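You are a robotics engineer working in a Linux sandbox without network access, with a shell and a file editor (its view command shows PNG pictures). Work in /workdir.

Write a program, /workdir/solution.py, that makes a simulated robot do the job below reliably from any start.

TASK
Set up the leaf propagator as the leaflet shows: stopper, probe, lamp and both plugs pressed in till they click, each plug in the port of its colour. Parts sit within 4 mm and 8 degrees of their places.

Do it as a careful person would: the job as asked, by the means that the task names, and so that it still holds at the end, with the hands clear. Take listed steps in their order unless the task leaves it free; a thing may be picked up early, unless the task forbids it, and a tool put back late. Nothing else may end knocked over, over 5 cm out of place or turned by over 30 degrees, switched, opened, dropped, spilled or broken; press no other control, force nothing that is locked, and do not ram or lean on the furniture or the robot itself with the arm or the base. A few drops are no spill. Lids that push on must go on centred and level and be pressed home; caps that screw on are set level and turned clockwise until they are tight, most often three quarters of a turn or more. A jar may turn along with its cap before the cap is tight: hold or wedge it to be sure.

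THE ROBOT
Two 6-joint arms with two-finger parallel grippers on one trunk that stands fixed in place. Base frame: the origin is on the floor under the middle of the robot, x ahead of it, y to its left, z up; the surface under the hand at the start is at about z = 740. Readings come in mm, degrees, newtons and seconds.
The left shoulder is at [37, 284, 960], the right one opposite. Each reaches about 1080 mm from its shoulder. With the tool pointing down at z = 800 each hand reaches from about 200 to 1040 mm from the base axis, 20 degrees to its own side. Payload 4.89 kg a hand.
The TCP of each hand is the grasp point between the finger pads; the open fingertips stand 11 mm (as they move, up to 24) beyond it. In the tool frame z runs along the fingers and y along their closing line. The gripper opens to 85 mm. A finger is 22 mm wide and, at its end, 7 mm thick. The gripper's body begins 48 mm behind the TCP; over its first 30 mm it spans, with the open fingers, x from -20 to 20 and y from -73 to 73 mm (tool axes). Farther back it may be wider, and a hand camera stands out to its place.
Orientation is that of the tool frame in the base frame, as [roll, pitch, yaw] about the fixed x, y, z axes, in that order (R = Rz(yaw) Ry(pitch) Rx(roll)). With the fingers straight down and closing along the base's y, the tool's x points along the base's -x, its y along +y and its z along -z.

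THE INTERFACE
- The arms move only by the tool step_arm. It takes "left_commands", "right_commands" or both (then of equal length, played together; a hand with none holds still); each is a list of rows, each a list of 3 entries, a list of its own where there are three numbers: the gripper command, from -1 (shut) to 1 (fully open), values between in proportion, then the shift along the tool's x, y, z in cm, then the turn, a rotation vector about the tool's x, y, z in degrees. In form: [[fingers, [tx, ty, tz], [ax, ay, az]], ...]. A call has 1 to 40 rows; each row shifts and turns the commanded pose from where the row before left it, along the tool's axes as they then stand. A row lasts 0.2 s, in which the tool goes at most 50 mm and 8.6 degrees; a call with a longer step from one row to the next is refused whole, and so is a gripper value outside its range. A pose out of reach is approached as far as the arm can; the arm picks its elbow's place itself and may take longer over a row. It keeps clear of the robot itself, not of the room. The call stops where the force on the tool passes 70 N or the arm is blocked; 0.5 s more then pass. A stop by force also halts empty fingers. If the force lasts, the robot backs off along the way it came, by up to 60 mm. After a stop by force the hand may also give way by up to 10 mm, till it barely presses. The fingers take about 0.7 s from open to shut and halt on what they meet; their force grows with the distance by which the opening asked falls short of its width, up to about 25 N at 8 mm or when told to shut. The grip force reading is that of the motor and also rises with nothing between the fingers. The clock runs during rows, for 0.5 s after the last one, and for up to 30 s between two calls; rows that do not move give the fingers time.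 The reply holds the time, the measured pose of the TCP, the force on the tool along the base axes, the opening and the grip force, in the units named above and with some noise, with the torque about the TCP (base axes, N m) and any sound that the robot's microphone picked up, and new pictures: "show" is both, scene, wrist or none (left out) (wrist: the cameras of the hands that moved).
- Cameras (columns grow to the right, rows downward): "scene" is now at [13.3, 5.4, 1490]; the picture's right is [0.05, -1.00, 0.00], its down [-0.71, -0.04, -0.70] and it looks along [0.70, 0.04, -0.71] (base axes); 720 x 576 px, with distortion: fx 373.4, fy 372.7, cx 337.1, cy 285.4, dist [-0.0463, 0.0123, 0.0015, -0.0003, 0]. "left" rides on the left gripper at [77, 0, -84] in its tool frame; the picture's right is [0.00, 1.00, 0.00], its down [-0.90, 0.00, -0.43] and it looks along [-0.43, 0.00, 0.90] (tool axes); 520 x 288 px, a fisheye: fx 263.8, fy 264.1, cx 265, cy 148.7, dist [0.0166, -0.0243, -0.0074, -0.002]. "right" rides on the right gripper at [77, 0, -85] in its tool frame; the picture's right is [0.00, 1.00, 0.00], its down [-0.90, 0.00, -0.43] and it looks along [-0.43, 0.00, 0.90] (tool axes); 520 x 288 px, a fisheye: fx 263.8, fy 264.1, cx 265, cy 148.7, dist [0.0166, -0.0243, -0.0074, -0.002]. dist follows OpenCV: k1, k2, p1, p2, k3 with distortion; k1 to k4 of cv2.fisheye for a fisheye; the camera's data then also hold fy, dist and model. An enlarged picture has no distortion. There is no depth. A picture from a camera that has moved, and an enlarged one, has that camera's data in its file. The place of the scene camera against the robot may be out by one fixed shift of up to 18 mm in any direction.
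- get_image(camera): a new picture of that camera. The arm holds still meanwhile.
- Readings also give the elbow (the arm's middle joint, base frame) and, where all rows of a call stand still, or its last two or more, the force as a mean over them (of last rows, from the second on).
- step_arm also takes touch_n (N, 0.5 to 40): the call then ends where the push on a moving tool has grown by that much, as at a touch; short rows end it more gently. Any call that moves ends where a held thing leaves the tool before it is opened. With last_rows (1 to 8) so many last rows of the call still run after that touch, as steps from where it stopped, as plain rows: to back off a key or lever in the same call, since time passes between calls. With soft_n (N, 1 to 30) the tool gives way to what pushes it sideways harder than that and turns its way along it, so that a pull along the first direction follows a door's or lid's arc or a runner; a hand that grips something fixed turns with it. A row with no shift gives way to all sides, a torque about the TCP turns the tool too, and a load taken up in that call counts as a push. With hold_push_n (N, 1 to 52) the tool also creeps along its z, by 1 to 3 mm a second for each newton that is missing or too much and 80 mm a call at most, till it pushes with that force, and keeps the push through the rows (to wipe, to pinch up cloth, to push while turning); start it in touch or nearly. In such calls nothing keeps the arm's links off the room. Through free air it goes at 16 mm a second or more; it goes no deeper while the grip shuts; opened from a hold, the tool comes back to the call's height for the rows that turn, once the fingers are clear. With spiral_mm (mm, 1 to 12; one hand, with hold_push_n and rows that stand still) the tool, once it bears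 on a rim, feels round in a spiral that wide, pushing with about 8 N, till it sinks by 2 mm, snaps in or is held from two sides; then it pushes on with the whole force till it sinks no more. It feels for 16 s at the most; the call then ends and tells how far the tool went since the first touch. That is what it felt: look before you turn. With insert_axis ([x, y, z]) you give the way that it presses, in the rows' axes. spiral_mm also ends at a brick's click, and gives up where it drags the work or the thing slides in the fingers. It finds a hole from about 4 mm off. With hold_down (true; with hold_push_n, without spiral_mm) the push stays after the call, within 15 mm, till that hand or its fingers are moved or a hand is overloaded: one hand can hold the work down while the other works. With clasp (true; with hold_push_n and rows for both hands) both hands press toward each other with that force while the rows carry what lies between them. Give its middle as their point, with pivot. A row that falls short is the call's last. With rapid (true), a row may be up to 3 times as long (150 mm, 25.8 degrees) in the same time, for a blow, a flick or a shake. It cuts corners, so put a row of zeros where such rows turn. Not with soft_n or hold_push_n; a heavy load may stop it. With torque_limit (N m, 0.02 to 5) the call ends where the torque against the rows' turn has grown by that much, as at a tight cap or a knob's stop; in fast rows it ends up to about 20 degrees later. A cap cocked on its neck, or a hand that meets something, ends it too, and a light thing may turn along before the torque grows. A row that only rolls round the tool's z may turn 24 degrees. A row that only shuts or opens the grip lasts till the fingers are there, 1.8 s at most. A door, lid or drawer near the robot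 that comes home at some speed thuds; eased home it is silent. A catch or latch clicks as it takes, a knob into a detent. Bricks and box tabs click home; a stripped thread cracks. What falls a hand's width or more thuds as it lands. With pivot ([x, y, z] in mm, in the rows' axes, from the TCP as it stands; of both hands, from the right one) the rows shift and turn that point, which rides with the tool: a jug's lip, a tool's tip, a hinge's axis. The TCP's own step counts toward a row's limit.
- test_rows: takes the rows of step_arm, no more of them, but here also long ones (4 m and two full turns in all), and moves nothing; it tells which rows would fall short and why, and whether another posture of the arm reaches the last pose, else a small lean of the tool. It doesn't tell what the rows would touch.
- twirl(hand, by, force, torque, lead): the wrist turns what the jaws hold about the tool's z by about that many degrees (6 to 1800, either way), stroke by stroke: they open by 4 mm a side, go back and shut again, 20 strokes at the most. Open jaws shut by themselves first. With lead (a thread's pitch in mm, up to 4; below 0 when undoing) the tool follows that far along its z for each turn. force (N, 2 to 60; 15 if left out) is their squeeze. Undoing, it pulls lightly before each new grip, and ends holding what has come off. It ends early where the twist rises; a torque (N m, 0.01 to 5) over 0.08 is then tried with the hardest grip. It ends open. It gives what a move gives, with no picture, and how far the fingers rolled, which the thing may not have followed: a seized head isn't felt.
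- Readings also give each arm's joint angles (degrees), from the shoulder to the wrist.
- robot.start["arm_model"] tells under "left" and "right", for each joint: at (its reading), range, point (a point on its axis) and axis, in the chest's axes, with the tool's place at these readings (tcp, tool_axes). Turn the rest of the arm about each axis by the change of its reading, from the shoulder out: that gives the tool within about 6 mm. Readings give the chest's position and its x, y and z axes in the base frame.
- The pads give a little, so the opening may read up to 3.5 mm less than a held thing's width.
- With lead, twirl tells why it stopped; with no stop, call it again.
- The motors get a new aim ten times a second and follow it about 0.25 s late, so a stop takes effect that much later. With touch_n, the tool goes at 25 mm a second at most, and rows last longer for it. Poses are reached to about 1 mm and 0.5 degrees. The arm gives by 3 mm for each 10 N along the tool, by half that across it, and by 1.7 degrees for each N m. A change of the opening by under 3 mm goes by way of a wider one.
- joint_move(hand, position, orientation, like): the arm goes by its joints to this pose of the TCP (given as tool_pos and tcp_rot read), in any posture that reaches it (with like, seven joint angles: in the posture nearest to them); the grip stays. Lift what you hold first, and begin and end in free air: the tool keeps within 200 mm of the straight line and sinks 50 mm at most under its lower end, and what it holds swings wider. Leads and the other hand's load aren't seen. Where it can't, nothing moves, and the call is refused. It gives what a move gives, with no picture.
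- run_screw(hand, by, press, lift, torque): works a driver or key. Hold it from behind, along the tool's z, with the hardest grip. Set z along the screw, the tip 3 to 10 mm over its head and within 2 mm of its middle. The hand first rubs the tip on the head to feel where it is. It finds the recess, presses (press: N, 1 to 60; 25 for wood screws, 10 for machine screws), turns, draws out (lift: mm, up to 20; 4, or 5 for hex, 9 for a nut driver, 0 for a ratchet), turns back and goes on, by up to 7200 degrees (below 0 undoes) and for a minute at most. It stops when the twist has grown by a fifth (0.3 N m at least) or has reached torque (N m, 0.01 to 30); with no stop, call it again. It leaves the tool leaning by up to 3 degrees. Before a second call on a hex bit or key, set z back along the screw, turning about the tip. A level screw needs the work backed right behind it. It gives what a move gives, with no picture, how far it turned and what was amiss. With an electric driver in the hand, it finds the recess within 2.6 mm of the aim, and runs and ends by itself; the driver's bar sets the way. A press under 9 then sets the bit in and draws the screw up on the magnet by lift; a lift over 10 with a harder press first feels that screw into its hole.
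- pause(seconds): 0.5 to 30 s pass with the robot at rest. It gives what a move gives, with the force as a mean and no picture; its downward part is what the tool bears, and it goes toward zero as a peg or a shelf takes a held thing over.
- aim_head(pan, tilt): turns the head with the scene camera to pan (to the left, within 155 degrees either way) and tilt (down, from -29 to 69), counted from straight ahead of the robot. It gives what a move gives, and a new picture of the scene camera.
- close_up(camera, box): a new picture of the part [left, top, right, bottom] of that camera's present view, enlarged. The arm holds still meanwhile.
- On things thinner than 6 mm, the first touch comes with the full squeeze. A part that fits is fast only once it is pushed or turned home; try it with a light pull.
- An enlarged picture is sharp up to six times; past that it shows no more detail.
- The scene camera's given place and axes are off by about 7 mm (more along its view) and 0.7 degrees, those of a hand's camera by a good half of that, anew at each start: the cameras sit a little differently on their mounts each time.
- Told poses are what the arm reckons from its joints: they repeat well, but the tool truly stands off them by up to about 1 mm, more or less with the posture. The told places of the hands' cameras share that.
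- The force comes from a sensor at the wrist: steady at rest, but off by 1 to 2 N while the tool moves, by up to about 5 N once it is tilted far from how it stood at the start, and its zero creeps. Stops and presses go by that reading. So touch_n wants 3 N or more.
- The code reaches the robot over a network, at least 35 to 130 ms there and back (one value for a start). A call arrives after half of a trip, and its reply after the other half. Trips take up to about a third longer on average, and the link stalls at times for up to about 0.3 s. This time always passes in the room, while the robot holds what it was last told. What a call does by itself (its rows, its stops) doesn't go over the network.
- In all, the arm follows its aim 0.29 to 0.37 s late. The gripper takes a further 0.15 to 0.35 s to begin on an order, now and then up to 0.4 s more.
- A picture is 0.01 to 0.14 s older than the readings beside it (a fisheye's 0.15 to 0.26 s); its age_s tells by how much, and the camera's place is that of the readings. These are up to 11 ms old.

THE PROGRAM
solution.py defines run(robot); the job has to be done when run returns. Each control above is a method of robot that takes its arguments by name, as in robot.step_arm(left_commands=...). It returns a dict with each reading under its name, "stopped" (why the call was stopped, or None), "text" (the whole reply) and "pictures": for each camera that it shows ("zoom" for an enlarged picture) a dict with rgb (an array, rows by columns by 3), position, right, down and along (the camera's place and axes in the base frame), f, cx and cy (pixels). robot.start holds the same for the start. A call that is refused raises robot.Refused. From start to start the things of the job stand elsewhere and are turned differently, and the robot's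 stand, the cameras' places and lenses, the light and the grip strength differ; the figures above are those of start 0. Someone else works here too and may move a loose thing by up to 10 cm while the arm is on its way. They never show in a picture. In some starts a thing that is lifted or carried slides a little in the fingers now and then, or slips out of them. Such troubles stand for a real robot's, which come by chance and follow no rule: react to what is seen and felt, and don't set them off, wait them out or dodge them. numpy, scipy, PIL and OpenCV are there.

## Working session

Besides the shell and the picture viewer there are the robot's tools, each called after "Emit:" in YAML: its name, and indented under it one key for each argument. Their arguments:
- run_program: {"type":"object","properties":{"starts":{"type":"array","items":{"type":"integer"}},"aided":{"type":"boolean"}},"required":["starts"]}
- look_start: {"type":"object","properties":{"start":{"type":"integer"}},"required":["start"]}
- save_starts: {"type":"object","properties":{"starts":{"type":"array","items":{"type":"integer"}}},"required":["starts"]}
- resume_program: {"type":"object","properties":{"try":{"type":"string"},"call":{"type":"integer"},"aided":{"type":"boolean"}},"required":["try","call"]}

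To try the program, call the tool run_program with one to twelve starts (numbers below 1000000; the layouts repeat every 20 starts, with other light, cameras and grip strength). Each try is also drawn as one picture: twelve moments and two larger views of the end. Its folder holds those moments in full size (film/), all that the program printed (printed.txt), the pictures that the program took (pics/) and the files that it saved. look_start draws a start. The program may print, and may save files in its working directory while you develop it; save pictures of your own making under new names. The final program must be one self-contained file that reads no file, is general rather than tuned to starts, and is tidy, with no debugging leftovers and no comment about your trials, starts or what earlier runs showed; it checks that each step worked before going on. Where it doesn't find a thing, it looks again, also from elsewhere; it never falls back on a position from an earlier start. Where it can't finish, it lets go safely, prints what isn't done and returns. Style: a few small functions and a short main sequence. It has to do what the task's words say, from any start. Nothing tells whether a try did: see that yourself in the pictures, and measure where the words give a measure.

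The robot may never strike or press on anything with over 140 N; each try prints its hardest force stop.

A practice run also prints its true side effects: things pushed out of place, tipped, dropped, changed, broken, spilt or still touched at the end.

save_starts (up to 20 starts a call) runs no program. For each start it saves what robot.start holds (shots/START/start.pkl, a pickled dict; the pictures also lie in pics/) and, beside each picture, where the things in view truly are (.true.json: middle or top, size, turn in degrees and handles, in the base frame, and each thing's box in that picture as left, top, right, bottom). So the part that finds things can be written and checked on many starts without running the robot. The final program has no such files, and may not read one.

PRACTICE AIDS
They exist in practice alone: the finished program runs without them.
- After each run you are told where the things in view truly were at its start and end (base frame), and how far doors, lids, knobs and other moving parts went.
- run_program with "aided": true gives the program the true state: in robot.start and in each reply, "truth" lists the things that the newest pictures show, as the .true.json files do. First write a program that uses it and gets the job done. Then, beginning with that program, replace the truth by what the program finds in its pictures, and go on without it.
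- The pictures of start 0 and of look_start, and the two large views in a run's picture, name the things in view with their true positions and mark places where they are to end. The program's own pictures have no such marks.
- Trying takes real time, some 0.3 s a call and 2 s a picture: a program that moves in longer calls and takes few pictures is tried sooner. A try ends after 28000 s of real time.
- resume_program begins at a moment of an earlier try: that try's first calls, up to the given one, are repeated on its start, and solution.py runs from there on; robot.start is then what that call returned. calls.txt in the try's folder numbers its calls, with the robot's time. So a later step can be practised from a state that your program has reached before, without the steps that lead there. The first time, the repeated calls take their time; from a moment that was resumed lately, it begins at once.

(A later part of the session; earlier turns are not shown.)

View /tmp/a.png

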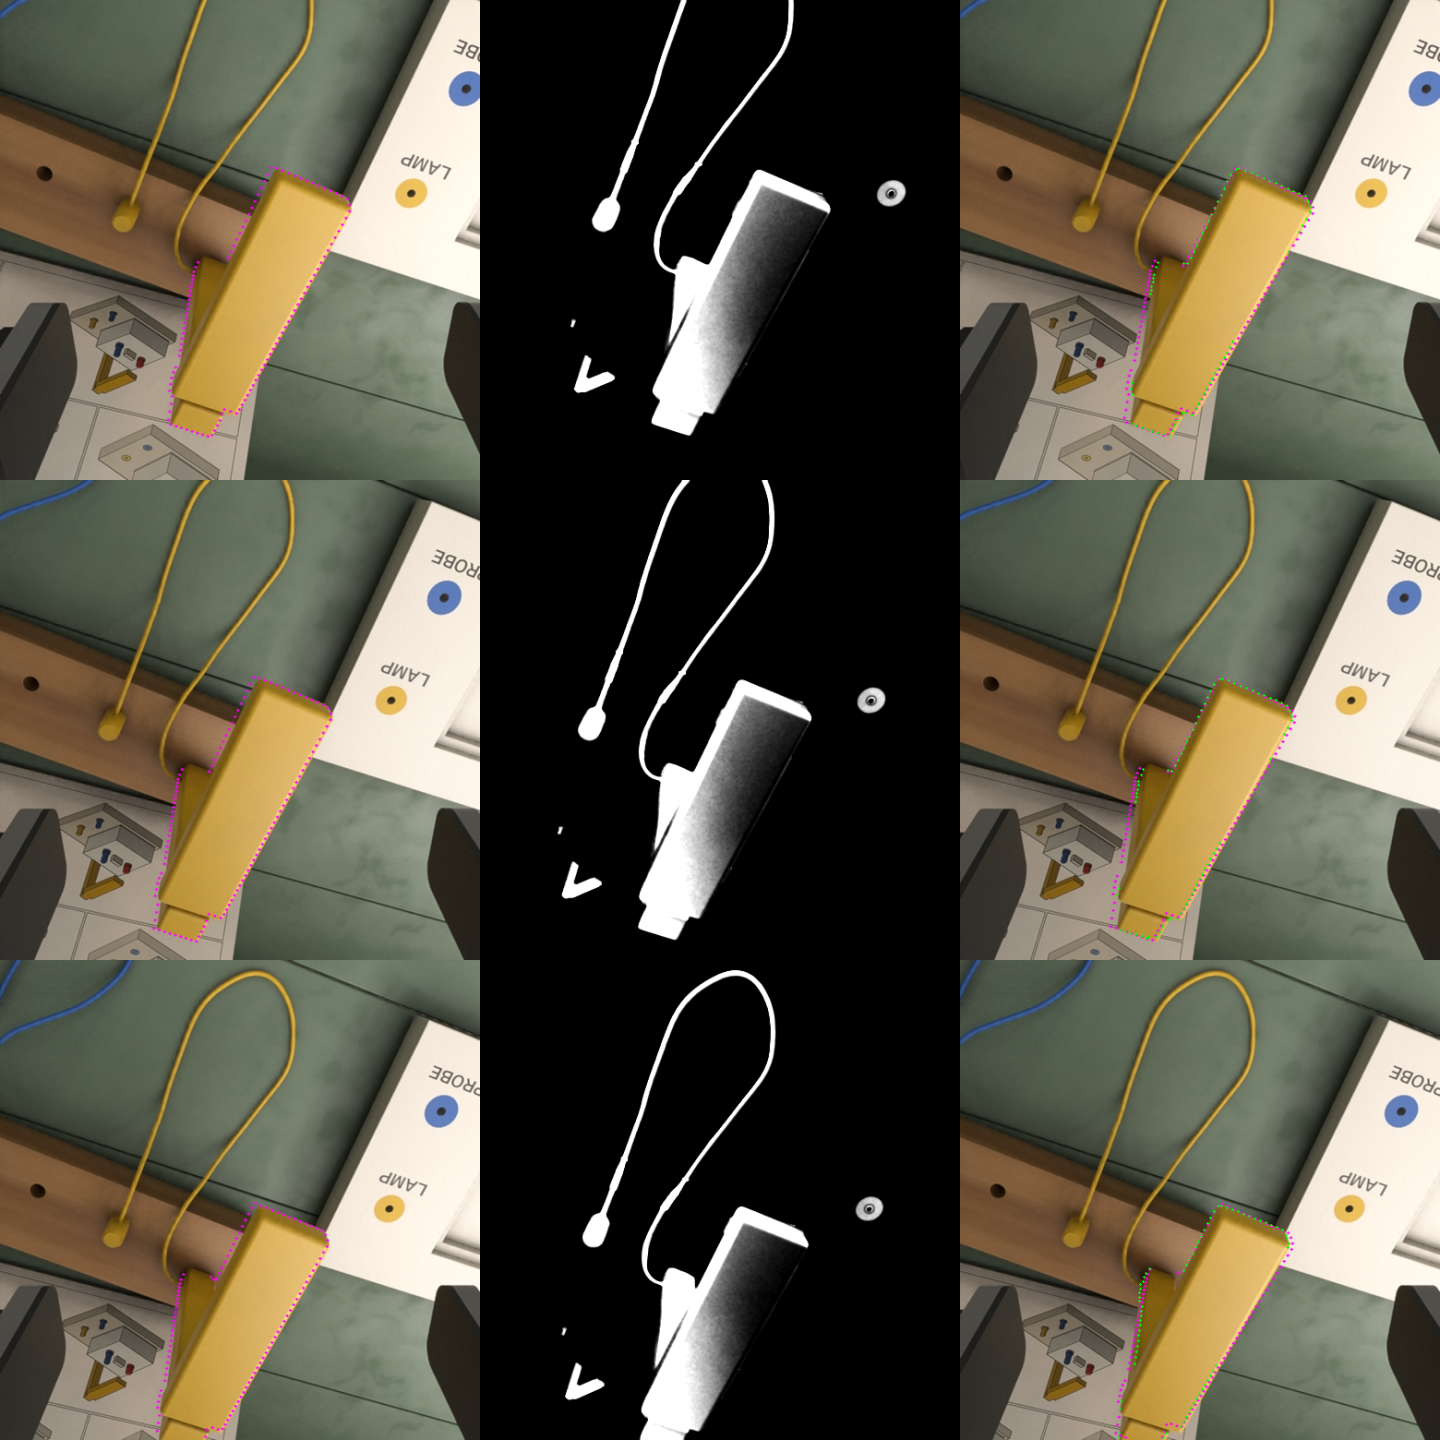

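```bash
cd /workdir/dev; ls -la; wc -l [a-f]_*.py; cat a_geom.py b_see.py
```

```text
total 164
drwxr-xr-x 3 agent agent  4096 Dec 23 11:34 .
drwxr-xr-x 8 agent agent  4096 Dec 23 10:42 ..
-rw-r--r-- 1 agent agent  3179 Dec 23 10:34 a_geom.py
-rw-r--r-- 1 agent agent 10539 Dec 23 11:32 b_see.py
-rwxr-xr-x 1 agent agent   200 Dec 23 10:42 build.sh
-rw-r--r-- 1 agent agent  8442 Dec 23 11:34 c_arm.py
-rw-r--r-- 1 agent agent  9823 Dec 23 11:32 d_parts.py
-rw-r--r-- 1 agent agent  4369 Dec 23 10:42 debug.py
-rw-r--r-- 1 agent agent  1944 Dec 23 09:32 e1.py
-rw-r--r-- 1 agent agent  1746 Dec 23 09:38 e2.py
-rw-r--r-- 1 agent agent  2090 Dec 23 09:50 e3.py
-rw-r--r-- 1 agent agent 10211 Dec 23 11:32 e_bench.py
-rw-r--r-- 1 agent agent  7188 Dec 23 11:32 f_job.py
-rw-r--r-- 1 agent agent  3601 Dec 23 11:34 lib.py
-rw-r--r-- 1 agent agent  3523 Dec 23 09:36 m1.py
-rw-r--r-- 1 agent agent  4078 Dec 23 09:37 m2.py
-rw-r--r-- 1 agent agent  1344 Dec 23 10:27 m3.py
-rw-r--r-- 1 agent agent   876 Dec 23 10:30 m4.py
drwxr-xr-x 2 agent agent  4096 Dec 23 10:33 old
-rw-r--r-- 1 agent agent   923 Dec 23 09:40 pics.py
-rw-r--r-- 1 agent agent   380 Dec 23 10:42 rep.py
-rw-r--r-- 1 agent agent   799 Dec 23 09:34 sheet.py
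-rw-r--r-- 1 agent agent  1517 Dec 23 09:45 t1.py
-rw-r--r-- 1 agent agent  1949 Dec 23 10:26 t2.py
-rw-r--r-- 1 agent agent   898 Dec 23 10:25 t3.py
-rw-r--r-- 1 agent agent  1457 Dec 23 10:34 t4.py
-rw-r--r-- 1 agent agent   927 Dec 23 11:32 t5.py
-rw-r--r-- 1 agent agent   496 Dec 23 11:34 t6.py
-rw-r--r-- 1 agent agent   360 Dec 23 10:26 v1.py
-rw-r--r-- 1 agent agent  1968 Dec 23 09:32 x0.py
  116 a_geom.py
  187 b_see.py
  171 c_arm.py
  183 d_parts.py
  171 e_bench.py
  158 f_job.py
  986 total
"""Sets up the leaf propagator: grid, cells, dome, stopper, probe, lamp and plugs, in the leaflet's order.

Lengths are in mm and angles in degrees. A pose is a 4 x 4 matrix in the robot's base frame.
"""
from contextlib import suppress
from copy import copy
from dataclasses import dataclass
from functools import cached_property
from itertools import product

import cv2
import numpy as np
from scipy.ndimage import gaussian_filter1d
from scipy.spatial.transform import Rotation

TABLE = 740.0
UP = np.array([0.0, 0.0, 1.0])
DOWN = np.diag([-1.0, 1.0, -1.0, 1.0])


class Trouble(Exception):
    """A step did not go as it should."""


# ---------------------------------------------------------------- geometry

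def pose(position, rotation=np.eye(3)):
    result = np.eye(4)
    result[:3, :3], result[:3, 3] = rotation, position
    return result


def shift(x=0.0, y=0.0, z=0.0):
    return pose([x, y, z])


def turn(axis, angle):
    return pose(0, Rotation.from_euler(axis, angle, degrees=True).as_matrix())


def nudge(six):
    """The pose made of a shift and a rotation vector."""
    return pose(six[:3], cv2.Rodrigues(np.radians(six[3:]))[0])


def inv(T):
    return np.linalg.inv(T)


def apply(T, points):
    return np.asarray(points, float) @ T[:3, :3].T + T[:3, 3]


def unit(v):
    return v / (np.linalg.norm(v, axis=-1, keepdims=True) + 1e-12)


def gap(A, B):
    return np.linalg.norm(A[:3, 3] - B[:3, 3])


def angle(a, b):
    return np.degrees(np.arccos(np.clip(unit(a) @ unit(b), -1, 1)))


def heading(v):
    return np.degrees(np.arctan2(v[1], v[0]))


def rect(w, h, z, x=0.0, y=0.0):
    return np.array([[x + a * w / 2, y + b * h / 2, z] for a, b in product((-1, 1), repeat=2)])


def disc(diameter, z, x=0.0, y=0.0):
    a = np.linspace(0, 2 * np.pi, 48, endpoint=False)
    return np.c_[x + diameter / 2 * np.cos(a), y + diameter / 2 * np.sin(a), np.full(48, z)]


def solid(*faces):
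    return np.vstack(faces)


def box(xs, ys, zs):
    """A box as the pose of its middle and its half sizes."""
    low, high = np.sort([xs, ys, zs]).T
    return pose((low + high) / 2), (high - low) / 2


def corners(boxes):
    return np.vstack([apply(middle, half * np.array(list(product((-1, 1), repeat=3)))) for middle, half in boxes])


def placed(T, boxes):
    return [(T @ middle, half) for middle, half in boxes]


def distance(points, boxes):
    """How far each point is from the nearest box; below zero inside one."""
    nearest = np.full(len(points), np.inf)
    for middle, half in boxes:
        out = np.abs((points - middle[:3, 3]) @ middle[:3, :3]) - half
        nearest = np.minimum(nearest, np.linalg.norm(np.maximum(out, 0), axis=1) + np.minimum(out.max(1), 0))
    return nearest


def hidden(eye, points, boxes):
    """Which points a box hides from the eye."""
    result = np.zeros(len(points), bool)
    for middle, half in boxes:
        start, ends = apply(inv(middle), eye), apply(inv(middle), points)
        cuts = (np.array([[-half], [half]]) - start) / (ends - start + 1e-9)
        enter, leave = cuts.min(0).max(1), cuts.max(0).min(1)
        result |= (enter < leave) & (enter < 0.985) & (leave > 0)
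    return result


# ---------------------------------------------------------------- pictures

def ramp(value, low, high):
    return np.clip((value - low) / (high - low), 0, 1)


class View:
    """An enlarged picture of a ball in the room, the pose of its camera and the boxes that block its sight."""

    def __init__(self, picture, camera, centre, radius, covers=()):
        self.rgb = picture["rgb"].astype(np.float32)
        self.f, self.middle = picture["f"], np.array([picture["cx"], picture["cy"]])
        self.pose, self.centre, self.radius, self.covers = camera, np.asarray(centre, float), radius, list(covers)

    def behind(self, boxes):
        """The same view with more boxes in its way."""
        view = copy(self)
        view.colours, view.covers = self.colours, self.covers + boxes
        return view

    def on_level(self, uv, z):
        """Where the rays of pixels meet the height z."""
        rays = np.c_[(np.atleast_2d(uv) - self.middle) / self.f, np.ones(len(np.atleast_2d(uv)))] @ self.pose[:3, :3].T
        return self.pose[:3, 3] + rays * (z - self.pose[2, 3]) / np.minimum(rays[:, 2:], -1e-3)

    def pixels(self, T, points):
        """The pixels of points whose frame has the pose T in the camera's frame."""
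        q = apply(T, points)
        return q[..., :2] / np.maximum(q[..., 2:], 1) * self.f + self.middle

    def project(self, points):
        return self.pixels(inv(self.pose), points)

    def inside(self, uv, border=2):
        return ((uv > border) & (uv < np.array(self.rgb.shape[1::-1]) - 1 - border)).all(-1)

    @cached_property
    def colours(self):
        """How much each pixel has of each colour, judged against the green of the table."""
        r, g, b = np.log(cv2.GaussianBlur(self.rgb, (0, 0), 0.7) + 10).transpose(2, 0, 1)
        warm, green, light = r - b, g - (r + b) / 2, (r + g + b) / 3
        plain = (np.abs(warm) < 0.4) & (green < 0.3)
        table = plain & (green >= np.percentile(green[plain], 80)) if plain.any() else ~plain
        warm = warm - np.clip(np.median(warm[table]), -0.2, 0.2)
        green = green - np.clip(np.median(green[table]), 0.04, 0.2)
        light = light - np.median(light[table])
        cool = ramp(np.abs(warm), 0.45, 0.3)
        grey = ramp(green, -0.05, -0.1) * cool
        return {"grey": grey, "white": grey * ramp(light, 0.1, 0.4), "black": grey * ramp(light, 0.3, 0.0),
                "table": ramp(green, -0.1, -0.05) * ramp(green, 0.25, 0.12) * cool,
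                "pot": ramp(green, 0.06, 0.2) * cool,
                "dark": ramp(light, 0.0, -0.7), "bright": ramp(light, -0.1, 0.4),
                "wood": ramp(warm, 0.3, 0.45) * ramp(green, 0.12, 0.02) * ramp(green, -0.35, -0.25),
                "yellow": ramp(warm, 0.45, 0.8) * ramp(green, 0.0, 0.12),
                "red": ramp(warm, 0.2, 0.4) * ramp(green, -0.22, -0.35), "blue": ramp(warm, -0.25, -0.55)}


def sample(image, uv):
    return cv2.remap(image, uv.astype(np.float32), None, cv2.INTER_LINEAR)


def search(view, marks, z, period, count=1):
    """The best scores and level poses for a pattern of coloured patches (colour, x, y, w, h, weight)."""
    centre, span = view.on_level(view.project(view.centre), z)[0], view.radius
    reach = max(np.hypot(abs(x) + w / 2, abs(y) + h / 2) for _, x, y, w, h, _ in marks)
    step = max(reach / 50, span / 200, 0.8)
    n, pad = int(span * 1.2 / step), int(reach / step) + 1
    axis = np.arange(-n - pad, n + pad + 1) * step
    plane = np.stack([*np.meshgrid(axis, axis), np.zeros((len(axis),) * 2)], -1).astype(np.float32)
    outside = np.hypot(*np.meshgrid(axis[pad:-pad], axis[pad:-pad])) > span * 1.2
    found = []
    for yaw in np.arange(*period, np.clip(np.degrees(2.5 * step / reach), 3, 10)):
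        T = shift(*centre[:2], z) @ turn("z", yaw)
        uv = view.pixels(inv(view.pose) @ T, plane)
        layers = {c: sample(view.colours[c], uv) for c in {mark[0] for mark in marks}}
        score = np.where(outside, -99.0, 0.0)
        for colour, x, y, w, h, weight in marks:
            mean = cv2.blur(layers[colour], (int(w / step) // 2 * 2 + 1, int(h / step) // 2 * 2 + 1))
            i, j = pad + round(y / step), pad + round(x / step)
            mean = mean[i:i + 2 * n + 1, j:j + 2 * n + 1]
            score += abs(weight) * np.log(0.02 + (mean if weight > 0 else 1 - mean))
        for _ in range(count):
            i, j = np.unravel_index(score.argmax(), score.shape)
            found.append((score[i, j], T @ shift((j - n) * step, (i - n) * step)))
            cv2.circle(score, (int(j), int(i)), pad, -99.0, -1)
    best, full = [], sum(abs(mark[5]) for mark in marks)
    for score, T in sorted(found, key=lambda item: -item[0]):
        if len(best) < count and all(gap(T, other) > reach * 0.8 for _, other in best):
            best.append((np.exp(score / full), T))
    return best


def blobs(view, colour, width):
    """The middle pixel and the long direction of each patch of a colour that is about as thick as the width."""
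    size = width * view.f / apply(inv(view.pose), view.centre)[2]
    kernel = cv2.getStructuringElement(cv2.MORPH_ELLIPSE, (int(size * 0.3) * 2 + 1,) * 2)
    mask = cv2.morphologyEx((view.colours[colour] > 0.4).astype(np.uint8), cv2.MORPH_OPEN, kernel)
    count, labels, stats, middles = cv2.connectedComponentsWithStats(mask)
    return [(middles[k], np.linalg.eigh(np.cov(np.nonzero(labels.T == k)))[1][:, 1])
            for k in range(1, count) if 0.4 < stats[k, cv2.CC_STAT_AREA] / size ** 2 < 6]


def outline(view, T, shapes):
    """Points on the visible outlines of convex shapes, their outward normals in the picture and their colours."""
    hulls = []
    for points, _ in shapes:
        order = cv2.convexHull(view.pixels(T, points).astype(np.float32), returnPoints=False)[:, 0]
        hulls.append((points[order], view.pixels(T, points[order]), np.linalg.matrix_rank(points - points[0], 0.01) == 3))
    points, normals, colours = [], [], []
    for (rim, uv, thick), (_, colour) in zip(hulls, shapes):
        sides, spans = np.roll(uv, -1, 0) - uv, np.roll(rim, -1, 0) - rim
        ends = np.r_[0, np.cumsum(np.linalg.norm(sides, axis=1))]
        count = int(np.clip(ends[-1] / 6, 16, 100))
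        k, part = np.divmod(np.interp((np.arange(count) + 0.5) / count * ends[-1], ends, np.arange(len(ends))), 1)
        k = k.astype(int)
        at = rim[k] + spans[k] * part[:, None]
        pixels = view.pixels(T, at)
        keep = view.inside(pixels) & ~hidden(view.pose[:3, 3], apply(view.pose @ T, at), view.covers)
        for _, other, other_thick in hulls:
            if thick and other_thick and other is not uv:
                edge = unit(np.roll(other, -1, 0) - other)[:, ::-1] * [1, -1]
                keep &= ((pixels[:, None] - other) * edge).sum(2).max(1) > 1
        points.append(at[keep])
        normals.append((unit(sides)[:, ::-1] * [1, -1])[k[keep]])
        colours += [colour] * keep.sum()
    return np.vstack(points), np.vstack(normals), np.array(colours)


def edges(view, T, shapes, reach):
    """Outline points, their normals, the edge pixel that matches each, whether there is one, and pixels per mm."""
    points, normals, colours = outline(view, T, shapes)
    if not len(points):
        return points, normals, normals, np.zeros(0, bool), 1.0
    uv, scale = view.pixels(T, points), view.f / apply(T, points)[:, 2].mean()
    reach = max(reach * scale, 2.0)
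    steps = np.arange(-reach - 3, reach + 3.01, 0.5)
    lines = uv[:, None] + steps[:, None] * normals[:, None]
    across = normals[:, None, ::-1] * [1, -1]
    profile = sum(sample(view.rgb, lines + k * across) for k in (-1, 0, 1)) / 3
    slope = 2 * np.linalg.norm(gaussian_filter1d(profile, 1.5, axis=1, order=1), axis=2)
    gate = np.ones_like(slope)
    for colour in set(colours) - {"any"}:
        share = sample(view.colours[colour.lstrip("-")], lines[colours == colour])
        drop = np.roll(share, 5, 1) - np.roll(share, -5, 1)
        gate[colours == colour] = ramp(-drop if colour[0] == "-" else drop, 0.1, 0.4)
    peak = (slope >= np.roll(slope, 1, 1)) & (slope > np.roll(slope, -1, 1)) & (np.abs(steps) <= reach)
    worth = peak * gate * np.sqrt(slope) * (slope > 3) * np.exp(-0.7 * (steps / reach) ** 2) * view.inside(lines, 1)
    rows, k = np.arange(len(uv)), np.clip(worth.argmax(1), 1, len(steps) - 2)
    before, top, after = slope[rows, k - 1], slope[rows, k], slope[rows, k + 1]
    offset = steps[k] + 0.25 * np.clip((after - before) / np.maximum(2 * top - before - after, 1e-6), -1, 1)
    return points, normals, uv + offset[:, None] * normals, worth[rows, k] > 0.5, scale


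def align(sights, sigma, reach):
    """Fits unknowns x, with spreads sigma, so that outlines lie on edges.

    A sight is (view, shapes, place), where place(x) is the pose of the shapes in the camera's frame.
    Returns x and, for each sight, the share of its outline that then lies on an edge.
    """
    sigma, x = np.asarray(sigma, float), np.zeros(len(sigma))
    for width in np.geomspace(reach, 0.6, 3 + int(np.log2(reach + 1))):
        matches = [edges(view, place(x), shapes, width) for view, shapes, place in sights]

        def misses(x):
            return [((view.pixels(place(x), points) - uv) * normals).sum(1)
                    for (view, _, place), (points, normals, uv, _, _) in zip(sights, matches)]

        base = np.concatenate(misses(x))
        slopes = np.array([np.concatenate(misses(x + 0.01 * e)) - base for e in np.eye(len(x))]).T / 0.01
        loose = np.concatenate([np.full(len(ok), max(width * scale / 3, 0.5)) for *_, ok, scale in matches])
        trust = np.concatenate([ok * min(1, 25 / (len(ok) + 1)) / (0.3 + 0.15 * scale) ** 2 for *_, ok, scale in matches])
        step = np.zeros(len(x))
        for _ in range(8):
            weight = trust / (1 + ((base + slopes @ step) / loose) ** 2) ** 2
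            step = -np.linalg.solve(slopes.T * weight @ slopes + np.diag(sigma ** -2), slopes.T * weight @ base + x / sigma ** 2)
        x = x + step
    return x, [(ok & (np.abs(miss) < 0.8 + 0.2 * scale)).sum() / max(len(ok), 20)
               for miss, (*_, ok, scale) in zip(misses(x), matches)]


def fit(view, shapes, T, sigma, reach, pivot=np.eye(4)):
    """The pose near T at which the shapes fit the view, and how well. Sigma holds for the pivot, a pose in T's frame."""
    near, back = inv(view.pose) @ T @ pivot, inv(pivot)
    x, shares = align([(view, shapes, lambda x: near @ nudge(x) @ back)], sigma, reach)
    return T @ pivot @ nudge(x) @ back, shares[0]
```

```bash
cd /workdir/dev; cat c_arm.py d_parts.py
```

```text
# ---------------------------------------------------------------- the robot

UPPER_ARM, FOREARM, WRIST, TOOL, SIDEWAYS = 425.0, 392.0, 100.0, 242.0, 134.0
OPEN = 85.0
MOUNT = shift(77.0, 0.0, -84.5) @ turn("y", -25.5) @ turn("z", 90)
STILL = [[0, 0, 0], [0, 0, 0]]
OPEN_PADS = [(np.array([[a * x, s * y, z] for a in (-1, 1) for y in (42.55, 49.55) for x, z in ((8, 10.2), (10.75, 7.4), (10.75, -27))]),
              "any") for s in (-1, 1)]


def tip(width):
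    """How far the fingertips stand beyond the TCP at this opening."""
    return np.interp(width, [0, 15, 30, 45, 60, 85], [24.3, 24.4, 23.7, 21.8, 18.9, 11.0])


def fingers(width):
    end, half = tip(width), width / 2
    return [box((-x, x), (s * half, s * (half + y)), (end - far, end - near))
            for s in (-1, 1) for x, y, near, far in ((8, 7, 0, 4), (11, 7, 3, 38), (8, 14, 20, 38), (19, 28, 38, 62))]


def gripper(width):
    """The gripper and its camera as boxes in the tool frame."""
    return fingers(width) + [box((-20, 20), (-60 - width / 6, 60 + width / 6), (-85, -42)),
                             box((-38, 38), (-42, 42), (-142, -70)), box((62, 104), (-17, 17), (-118, -80))]


def skin(boxes):
    """Points spread over the faces of boxes."""
    clouds = []
    for middle, half in boxes:
        grid = np.array(list(product(*(np.linspace(-1, 1, min(int(h / 8), 4) + 2) for h in half))))
        clouds.append(apply(middle, grid[np.abs(grid).max(1) > 0.999] * half))
    return np.vstack(clouds)


class Link:
    """The robot, its latest readings and its head camera."""

    def __init__(self, robot):
        self.robot, self.state = robot, robot.start
        self.correction = np.eye(4)

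    def call(self, name, **arguments):
        try:
            self.state = {**self.state, **getattr(self.robot, name)(**arguments)}
        except self.robot.Refused as refusal:
            raise Trouble(f"{name} was refused: {refusal}") from refusal
        return self.state

    def zoom(self, camera, centre, half):
        size = np.array(self.robot.start["pictures"][camera]["rgb"].shape[1::-1])
        half = np.minimum(half, size / 2)
        centre = np.clip(centre, half, size - half)
        return self.call("close_up", camera=camera, box=np.r_[centre - half, centre + half].round(1).tolist())["pictures"]["zoom"]

    def overview(self, balls):
        """Enlarged pictures of balls in the room, taken by the head's camera."""
        lens, views = self.call("aim_head", pan=0, tilt=48)["pictures"]["scene"], []
        camera = self.correction @ pose(lens["position"], np.array([lens[k] for k in ("right", "down", "along")]).T)
        for centre, radius in balls:
            q = apply(inv(camera), centre)
            picture = self.zoom("scene", q[:2] / q[2] * lens["f"] + [lens["cx"], lens["cy"]], lens["f"] * radius / q[2] * np.array([1, 0.8]))
            views.append(View(picture, camera, centre, radius))
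        return views


class Arm:
    def __init__(self, link, side):
        self.link, self.side, self.sign = link, side, 1 if side == "left" else -1
        start = link.robot.start
        self.shoulder = np.add(start["chest position"], start["arm_model"][side]["point"][0])
        self.rest = shift(560, self.sign * 360, TABLE + 450) @ DOWN
        self.opening, self.mount = OPEN, MOUNT
        self.load = self.held = None

    def reading(self, name):
        return np.array(self.link.state[f"{self.side}_{name}"], float)

    @property
    def pose(self):
        return pose(self.reading("tool_pos"), Rotation.from_euler("xyz", self.reading("tcp_rot"), degrees=True).as_matrix())

    @property
    def width(self):
        return float(self.reading("grip_width"))

    def wrist(self, position, pointing):
        """The wrist's middle, the normal of the arm's plane and the axis of the last joint but one."""
        middle = position - TOOL * pointing
        out = middle - self.shoulder
        yaw = np.arctan2(out[1], out[0]) + self.sign * np.arcsin(min(1, SIDEWAYS / np.hypot(*out[:2])))
        normal = np.array([-np.sin(yaw), np.cos(yaw), 0])
        return middle, normal, unit(np.cross(pointing, normal))

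    def roll(self, T):
        axis = self.wrist(T[:3, 3], T[:3, 2])[2]
        return np.degrees(np.arctan2(axis @ T[:3, 1], -axis @ T[:3, 0]))

    def joints(self, T):
        """The places of the arm's joints from the elbow to the flange, or None if the pose is out of reach."""
        middle, normal, axis = self.wrist(T[:3, 3], T[:3, 2])
        inner = middle - WRIST * axis
        outer = inner + self.sign * (SIDEWAYS - 7) * normal
        root = self.shoulder - self.sign * 7 * normal
        length, along = np.linalg.norm(outer - root), unit(outer - root)
        if not 175 < length < UPPER_ARM + FOREARM - 10 or abs(self.roll(T)) > 170 or abs(normal @ T[:3, 2]) > 0.9:
            return None
        foot = (UPPER_ARM ** 2 - FOREARM ** 2 + length ** 2) / (2 * length)
        elbow = root + foot * along + np.sqrt(UPPER_ARM ** 2 - foot ** 2) * np.cross(along, normal)
        return np.array([elbow, outer, inner, middle, middle + 100 * T[:3, 2]])

    def crowding(self, poses, cloud, obstacles):
        """How close the arm and the points on its tool come to obstacles; infinite if they touch or are out of reach."""
        joints = [self.joints(T) for T in poses]
        if any(places is None for places in joints):
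            return np.inf
        spine = np.vstack([np.linspace(places[:-1], places[1:], 5).reshape(-1, 3) for places in joints])
        room = np.r_[distance(spine, obstacles) - 72, distance(np.vstack([apply(T, cloud) for T in poses]), obstacles)]
        return np.exp(-room / 6).sum() if room.min() > 0 else np.inf

    def path(self, A, B, stride=45.0):
        """Poses on the straight way from A to B, with the wrist rolling within its range."""
        rolls = self.roll(A), self.roll(B)
        swing = max(abs(rolls[1] - rolls[0]) + angle(A[:3, 2], B[:3, 2]),
                    np.degrees(Rotation.from_matrix(A[:3, :3].T @ B[:3, :3]).magnitude()))
        count, poses = int(max(gap(A, B) / stride, swing / min(7.0, stride / 4))) + 1, []
        for t in np.arange(1, count) / count:
            position, pointing = A[:3, 3] * (1 - t) + B[:3, 3] * t, unit(A[:3, 2] * (1 - t) + B[:3, 2] * t)
            x = -self.wrist(position, pointing)[2]
            poses.append(pose(position, np.c_[x, np.cross(pointing, x), pointing]) @ turn("z", rolls[0] * (1 - t) + rolls[1] * t))
        return poses + [B]

    def step(self, rows, **options):
        command = float(np.clip(self.opening / OPEN * 2 - 1, -1, 1))
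        return self.link.call("step_arm", **{f"{self.side}_commands": [[command, *row] for row in rows]}, **options)

    def go(self, goal, stride=45.0, **options):
        """Moves straight to the goal; returns why it was stopped, if it was."""
        poses, rows = [self.pose] + self.path(self.pose, goal, stride), []
        for A, B in zip(poses, poses[1:]):
            move = inv(A) @ B
            twist = Rotation.from_matrix(move[:3, :3]).as_rotvec(degrees=True)
            pieces = int(np.linalg.norm(twist) / 8.5) + 1
            rows += [[(move[:3, 3] / 10 / pieces).tolist(), (twist / pieces).tolist()]] * pieces
        rows.append(STILL)
        for first in range(0, len(rows), 40):
            if self.step(rows[first:first + 40], **options)["stopped"]:
                break
        return self.link.state["stopped"]

    def reach(self, goal, stride=45.0, **options):
        """Moves straight to the goal and insists on getting there."""
        stopped = self.go(goal, stride, **options)
        if stopped or gap(self.pose, goal) > 8:
            raise Trouble(f"the {self.side} hand fell short: {stopped}")

    def grip(self, opening):
        self.opening = opening
        self.step([STILL])

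    def look(self, centre, radius):
        """An enlarged picture of a ball in the room, taken by the hand's camera."""
        self.link.call("pause", seconds=0.5)
        camera, lens = self.pose @ self.mount, self.link.robot.start["pictures"][self.side]
        q = apply(inv(camera), centre)
        pixel = np.array([lens["cx"], lens["cy"]]) + lens["f"] * np.radians(angle(q, UP)) * unit(q[:2])
        picture = self.link.zoom(self.side, pixel, lens["f"] * max(np.arctan(radius / np.linalg.norm(q)), 0.15))
        return View(picture, camera, centre, radius, placed(self.pose, fingers(self.width)))


# ---------------------------------------------------------------- the parts

SIDES = ((1, 0), (0, 1), (-1, 0), (0, -1))
WELL, SOCKET, BLUE_PORT, YELLOW_PORT = (-35.25, -13.55), (-35.25, 76.6), (78.1, -43.6), (78.1, 31.6)
FLOOR, LEDGE, DECK, VENT = 12.0, 22.0, 30.0, 71.0
HOLES = [(31 * a, 31 * b) for a, b in product((-1, 1), repeat=2)]


def around(colour, out, along, across, weight, skew=0):
    """Four like patches about the middle of a pattern."""
    return [(colour, a * out - b * skew, b * out + a * skew, *((across, along) if a else (along, across)), weight) for a, b in SIDES]


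def block(w, h, low, high, x=0.0, y=0.0):
    return box((x - w / 2, x + w / 2), (y - h / 2, y + h / 2), (low, high))


def from_above(tips, spins, leans):
    """Poses of the fingertips that come down on each of the tip poses, turned and leaning in each way."""
    return [T @ turn("z", spin) @ shift(z=11 * np.sin(np.radians(abs(lean))) / 2) @ DOWN @ turn("y", lean)
            for T, spin, lean in product(tips, spins, leans)]


@dataclass(eq=False)
class Part:
    """A thing on the bench. Its frame is upright, with the origin on the face that it rests on when it is in place."""
    name: str
    boxes: list
    marks: list = ()            # its pattern of colours, as seen from above
    level: float = 0.0          # the height of that pattern over the bench
    period: tuple = (0, 360)    # the turns under which it looks different
    shapes: list = ()           # its outlines
    tips: list = ()             # where the fingertips may take it
    width: float = 0.0          # its width there
    depth: float = 0.0          # how far it sinks into its place
    clicks: bool = False
    stands: float = 0.0         # the height of its origin over the bench
    pose: np.ndarray = None

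    @property
    def size(self):
        return np.linalg.norm(np.ptp(corners(self.boxes), axis=0)) / 2

    @property
    def middle(self):
        points = corners(self.boxes)
        return apply(self.pose, (points.min(0) + points.max(0)) / 2)

    def guesses(self, view, bench, count=1):
        """Scores and poses that the part may have in the view."""
        return [(score, T @ shift(z=self.stands - self.level)) for score, T in search(view, self.marks, TABLE + self.level, self.period, count)]

    def settle(self, view, T):
        """The pose near T that fits the view, and how well it does."""
        return fit(view, self.shapes, T, [8, 8, 1.5, 1, 1, 8], 6)

    def holds(self):
        return self.tips

    def spins(self):
        """The turns that make no difference in its place."""
        return range(0, 360, self.period[1])


class Peg(Part):
    """A round handle with a pin, which stands in a hole or lies about. A lead leaves it along its x."""

    def __init__(self, name, colour, width, length, pin, lead=None):
        thick, depth = max(d for d, _ in pin), max(z for _, z in pin)
        super().__init__(name, [block(width * 0.85, width * 0.85, 0, length), block(thick, thick, -depth, 0)], width=width, depth=depth, clicks=True,
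                         shapes=[(solid(disc(width, 0), disc(width, length - 1), disc(width - 2, length)), colour),
                                 (solid(*(disc(d, -z) for d, z in pin)), "any")])
        self.colour, self.length, self.lead = colour, length, lead

    @property
    def upright(self):
        return self.pose[2, 2] > 0.85

    def guesses(self, view, bench, count=1):
        found = []
        for pixel, along in blobs(view, self.colour, self.width):
            for floor in bench.floors(view, pixel, self.length / 2):
                found.append(pose(view.on_level(pixel, floor + self.length / 2)[0]))
            for floor in bench.floors(view, pixel, self.width / 2) + [TABLE]:
                middle, end = view.on_level([pixel, pixel + along], floor + self.width / 2)
                found += [pose(middle) @ turn("z", heading(end - middle) + flip) @ turn("y", -90) for flip in (0, 180)]
        return [self.settle(view, T @ shift(z=-self.length / 2))[::-1] for T in found]

    def settle(self, view, T):
        if T[2, 2] < 0.85:
            return fit(view, self.shapes, T, [1.5, 5, 5, 15, 4, 0.01], 5)
        T, share = fit(view, self.shapes, T, [5, 5, 1, 2, 2, 0.01], 5)
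        if self.lead:
            rays = [T @ turn("z", spin) for spin in range(0, 360, 5)]
            line = np.linspace([self.width, 0, self.lead], [self.width + 14, 0, self.lead - 2], 8)
            T = rays[sample(view.colours[self.colour], view.project(np.array([apply(R, line) for R in rays]))).sum(1).argmax()]
        return T, share

    def holds(self):
        if self.upright:
            spins = (-30, -15, 0, 15, 30, 150, 165, 180, 195, 210) if self.lead else range(0, 360, 20)
            return from_above([shift(z=max(4, self.length - 22))], spins, (0, -20, 20) if self.lead else (0,))
        edge = self.lead + 3 if self.lead else 0
        return [slanted(self.width / 2 - 1.5, edge, lean) for lean in (25, 35, 45, 55)]

    def spins(self):
        return range(0, 360, 20)


class Lamp(Part):
    """From above its two ends look much alike, and it leans in a loose hole."""

    def guesses(self, view, bench, count=1):
        _, T = super().guesses(view, bench)[0]
        return [self.settle(view, either)[::-1] for either in (T, T @ shift(y=-122) @ turn("z", 180))]

    def settle(self, view, T):
        return fit(view, self.shapes, T, [10, 10, 2, 2, 1.5, 8], 16, shift(0, -60, 140))


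def slanted(drop, edge, lean):
    """Fingertips that lean back over a lying peg, whose x is up: they sink by drop below its axis and end at edge on it."""
    sine, cosine = np.sin(np.radians(lean)), np.cos(np.radians(lean))
    corner = pose([-drop, 0, edge + drop * cosine / sine], np.array([[0, 0, -1], [0, -1, 0], [-1, 0, 0]]))
    return corner @ turn("y", lean) @ shift(8.5)


def base_part():
    x, y = WELL
    return Part("base", [block(226, 183, 0, FLOOR), box((-113, x - 60), (-91.5, 91.5), (0, DECK)), box((x + 60, 113), (-91.5, 91.5), (0, DECK)),
                         box((-113, 113), (-91.5, y - 60), (0, DECK)), box((-113, 113), (y + 60, 91.5), (0, DECK))],
                [("white", 0, 0, 220, 176, 1), ("blue", *BLUE_PORT, 14, 14, 0.5), ("yellow", *YELLOW_PORT, 14, 14, 0.5),
                 ("white", 0, 100, 220, 12, -0.3), ("white", 122, 0, 12, 176, -0.3), ("white", -122, 0, 12, 176, -0.3)], DECK,
                shapes=[(rect(226, 183, DECK), "bright"), (rect(135, 135, DECK, *WELL), "any"), (rect(16.8, 10.5, DECK, *SOCKET), "any"),
                        (disc(21.6, DECK, *BLUE_PORT), "blue"), (disc(21.6, DECK, *YELLOW_PORT), "yellow")])


def grid_part():
    return Part("grid", [block(116, 116, 0, 20)],
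                around("grey", 30, 16, 50, 1) + around("black", 54, 112, 6, 0.5) + around("black", 70, 112, 12, -0.7)
                + around("black", 31, 34, 34, -0.3, 31), 20, (0, 90),
                shapes=[(rect(116, 116, 20), "any")] + [(rect(39, 39, 20, *hole), "any") for hole in HOLES],
                tips=from_above([turn("z", spin) @ shift(31, 0, 5) for spin in range(0, 360, 90)], (0, 180), (0, -15, 15, -30, 30)),
                width=23, depth=DECK - FLOOR)


def cell_part():
    return Part("cell", [block(40, 40, 20, 48), block(35, 35, 0, 20)],
                [("table", 0, 0, 34, 34, -3), ("pot", 0, 0, 64, 64, 2), ("pot", 0, 0, 24, 24, -2)]
                + around("dark", 14, 7, 7, 1) + around("bright", 9, 8, 8, 1, 9), 42, (0, 90),
                shapes=[(solid(rect(40, 40, 40), rect(32, 32, 0)), "pot"), (rect(37.3, 37.3, 40), "dark")],
                tips=from_above([shift(z=25)], range(0, 360, 90), (0, -20, 20)), width=40, depth=20)


def dome_part():
    return Part("dome", [block(132, 132, 0, 62), block(31, 12, 62, 80), block(18, 18, 62, VENT, -40), block(18, 18, 62, VENT, 40)],
                [("red", -40, 0, 20, 20, 1), ("blue", 40, 0, 20, 20, 1), ("white", 0, 0, 28, 10, 0.3)], 70,
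                shapes=[(rect(131.6, 131.6, 62), "any"), (solid(disc(21, VENT, -40), disc(21, 62, -40)), "red"),
                        (solid(disc(21, VENT, 40), disc(21, 62, 40)), "blue"), (disc(9.7, VENT, -40), "any"), (disc(9.7, VENT, 40), "any")],
                tips=from_above([shift(z=65)], (0, 180), (0, -20, 20)), width=12, depth=DECK - LEDGE)


def lamp_part():
    post, head, tenon = block(22, 13, 0, 149), block(34, 114, 137, 148.5, 0, -68.5), block(16, 10, -20, 0)
    return Lamp("lamp", [post, head, tenon],
                [("yellow", 0, -68, 28, 108, 2), ("yellow", 0, 0, 16, 10, 1), ("yellow", 0, 16, 34, 12, -1), ("yellow", 0, -142, 34, 12, -1),
                 ("yellow", 30, -80, 12, 80, -0.5), ("yellow", -30, -80, 12, 80, -0.5)], 180,
                shapes=[(corners([piece]), "yellow") for piece in (post, head, tenon)],
                tips=from_above([shift(0, 3, 122)], (90, 270), (0, -20, 20)), width=22, depth=20, clicks=True, stands=32)


def furniture():
    """The parts block, the leaflet and the wall along the bench's right edge."""
    wood = [("wood", x, y, 64, 36, 1) for x in (-102, -34, 34, 102) for y in (-20, 20)]
    wood += [("wood", 0, s * 62, 270, 16, -2) for s in (-1, 1)] + [("wood", s * 155, 0, 16, 76, -2) for s in (-1, 1)]
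    paper = [("grey", 0, 14, 410, 22, 1), ("grey", 0, -10, 410, 16, -1), ("table", -228, 30, 24, 60, 0.3),
             ("grey", -195, 14, 24, 22, 0.3), ("grey", 0, 100, 380, 100, 0.5)]
    wall, edge = [box((-1500, 1500), (5, 300), (-100, 1000))], [("table", 0, -16, 300, 28, 1), ("table", 0, 16, 300, 28, -1), ("grey", 0, 16, 300, 28, 1)]
    return [Part("parts block", [block(275, 80, 0, 32)], wood, 16, (-180, 0)),
            Part("leaflet", placed(turn("x", -27), [box((-215, 215), (0, 40), (0, 300))]), paper, 0, (-130, -50)),
            Part("wall", wall, edge, 0, (174, 187))]
```

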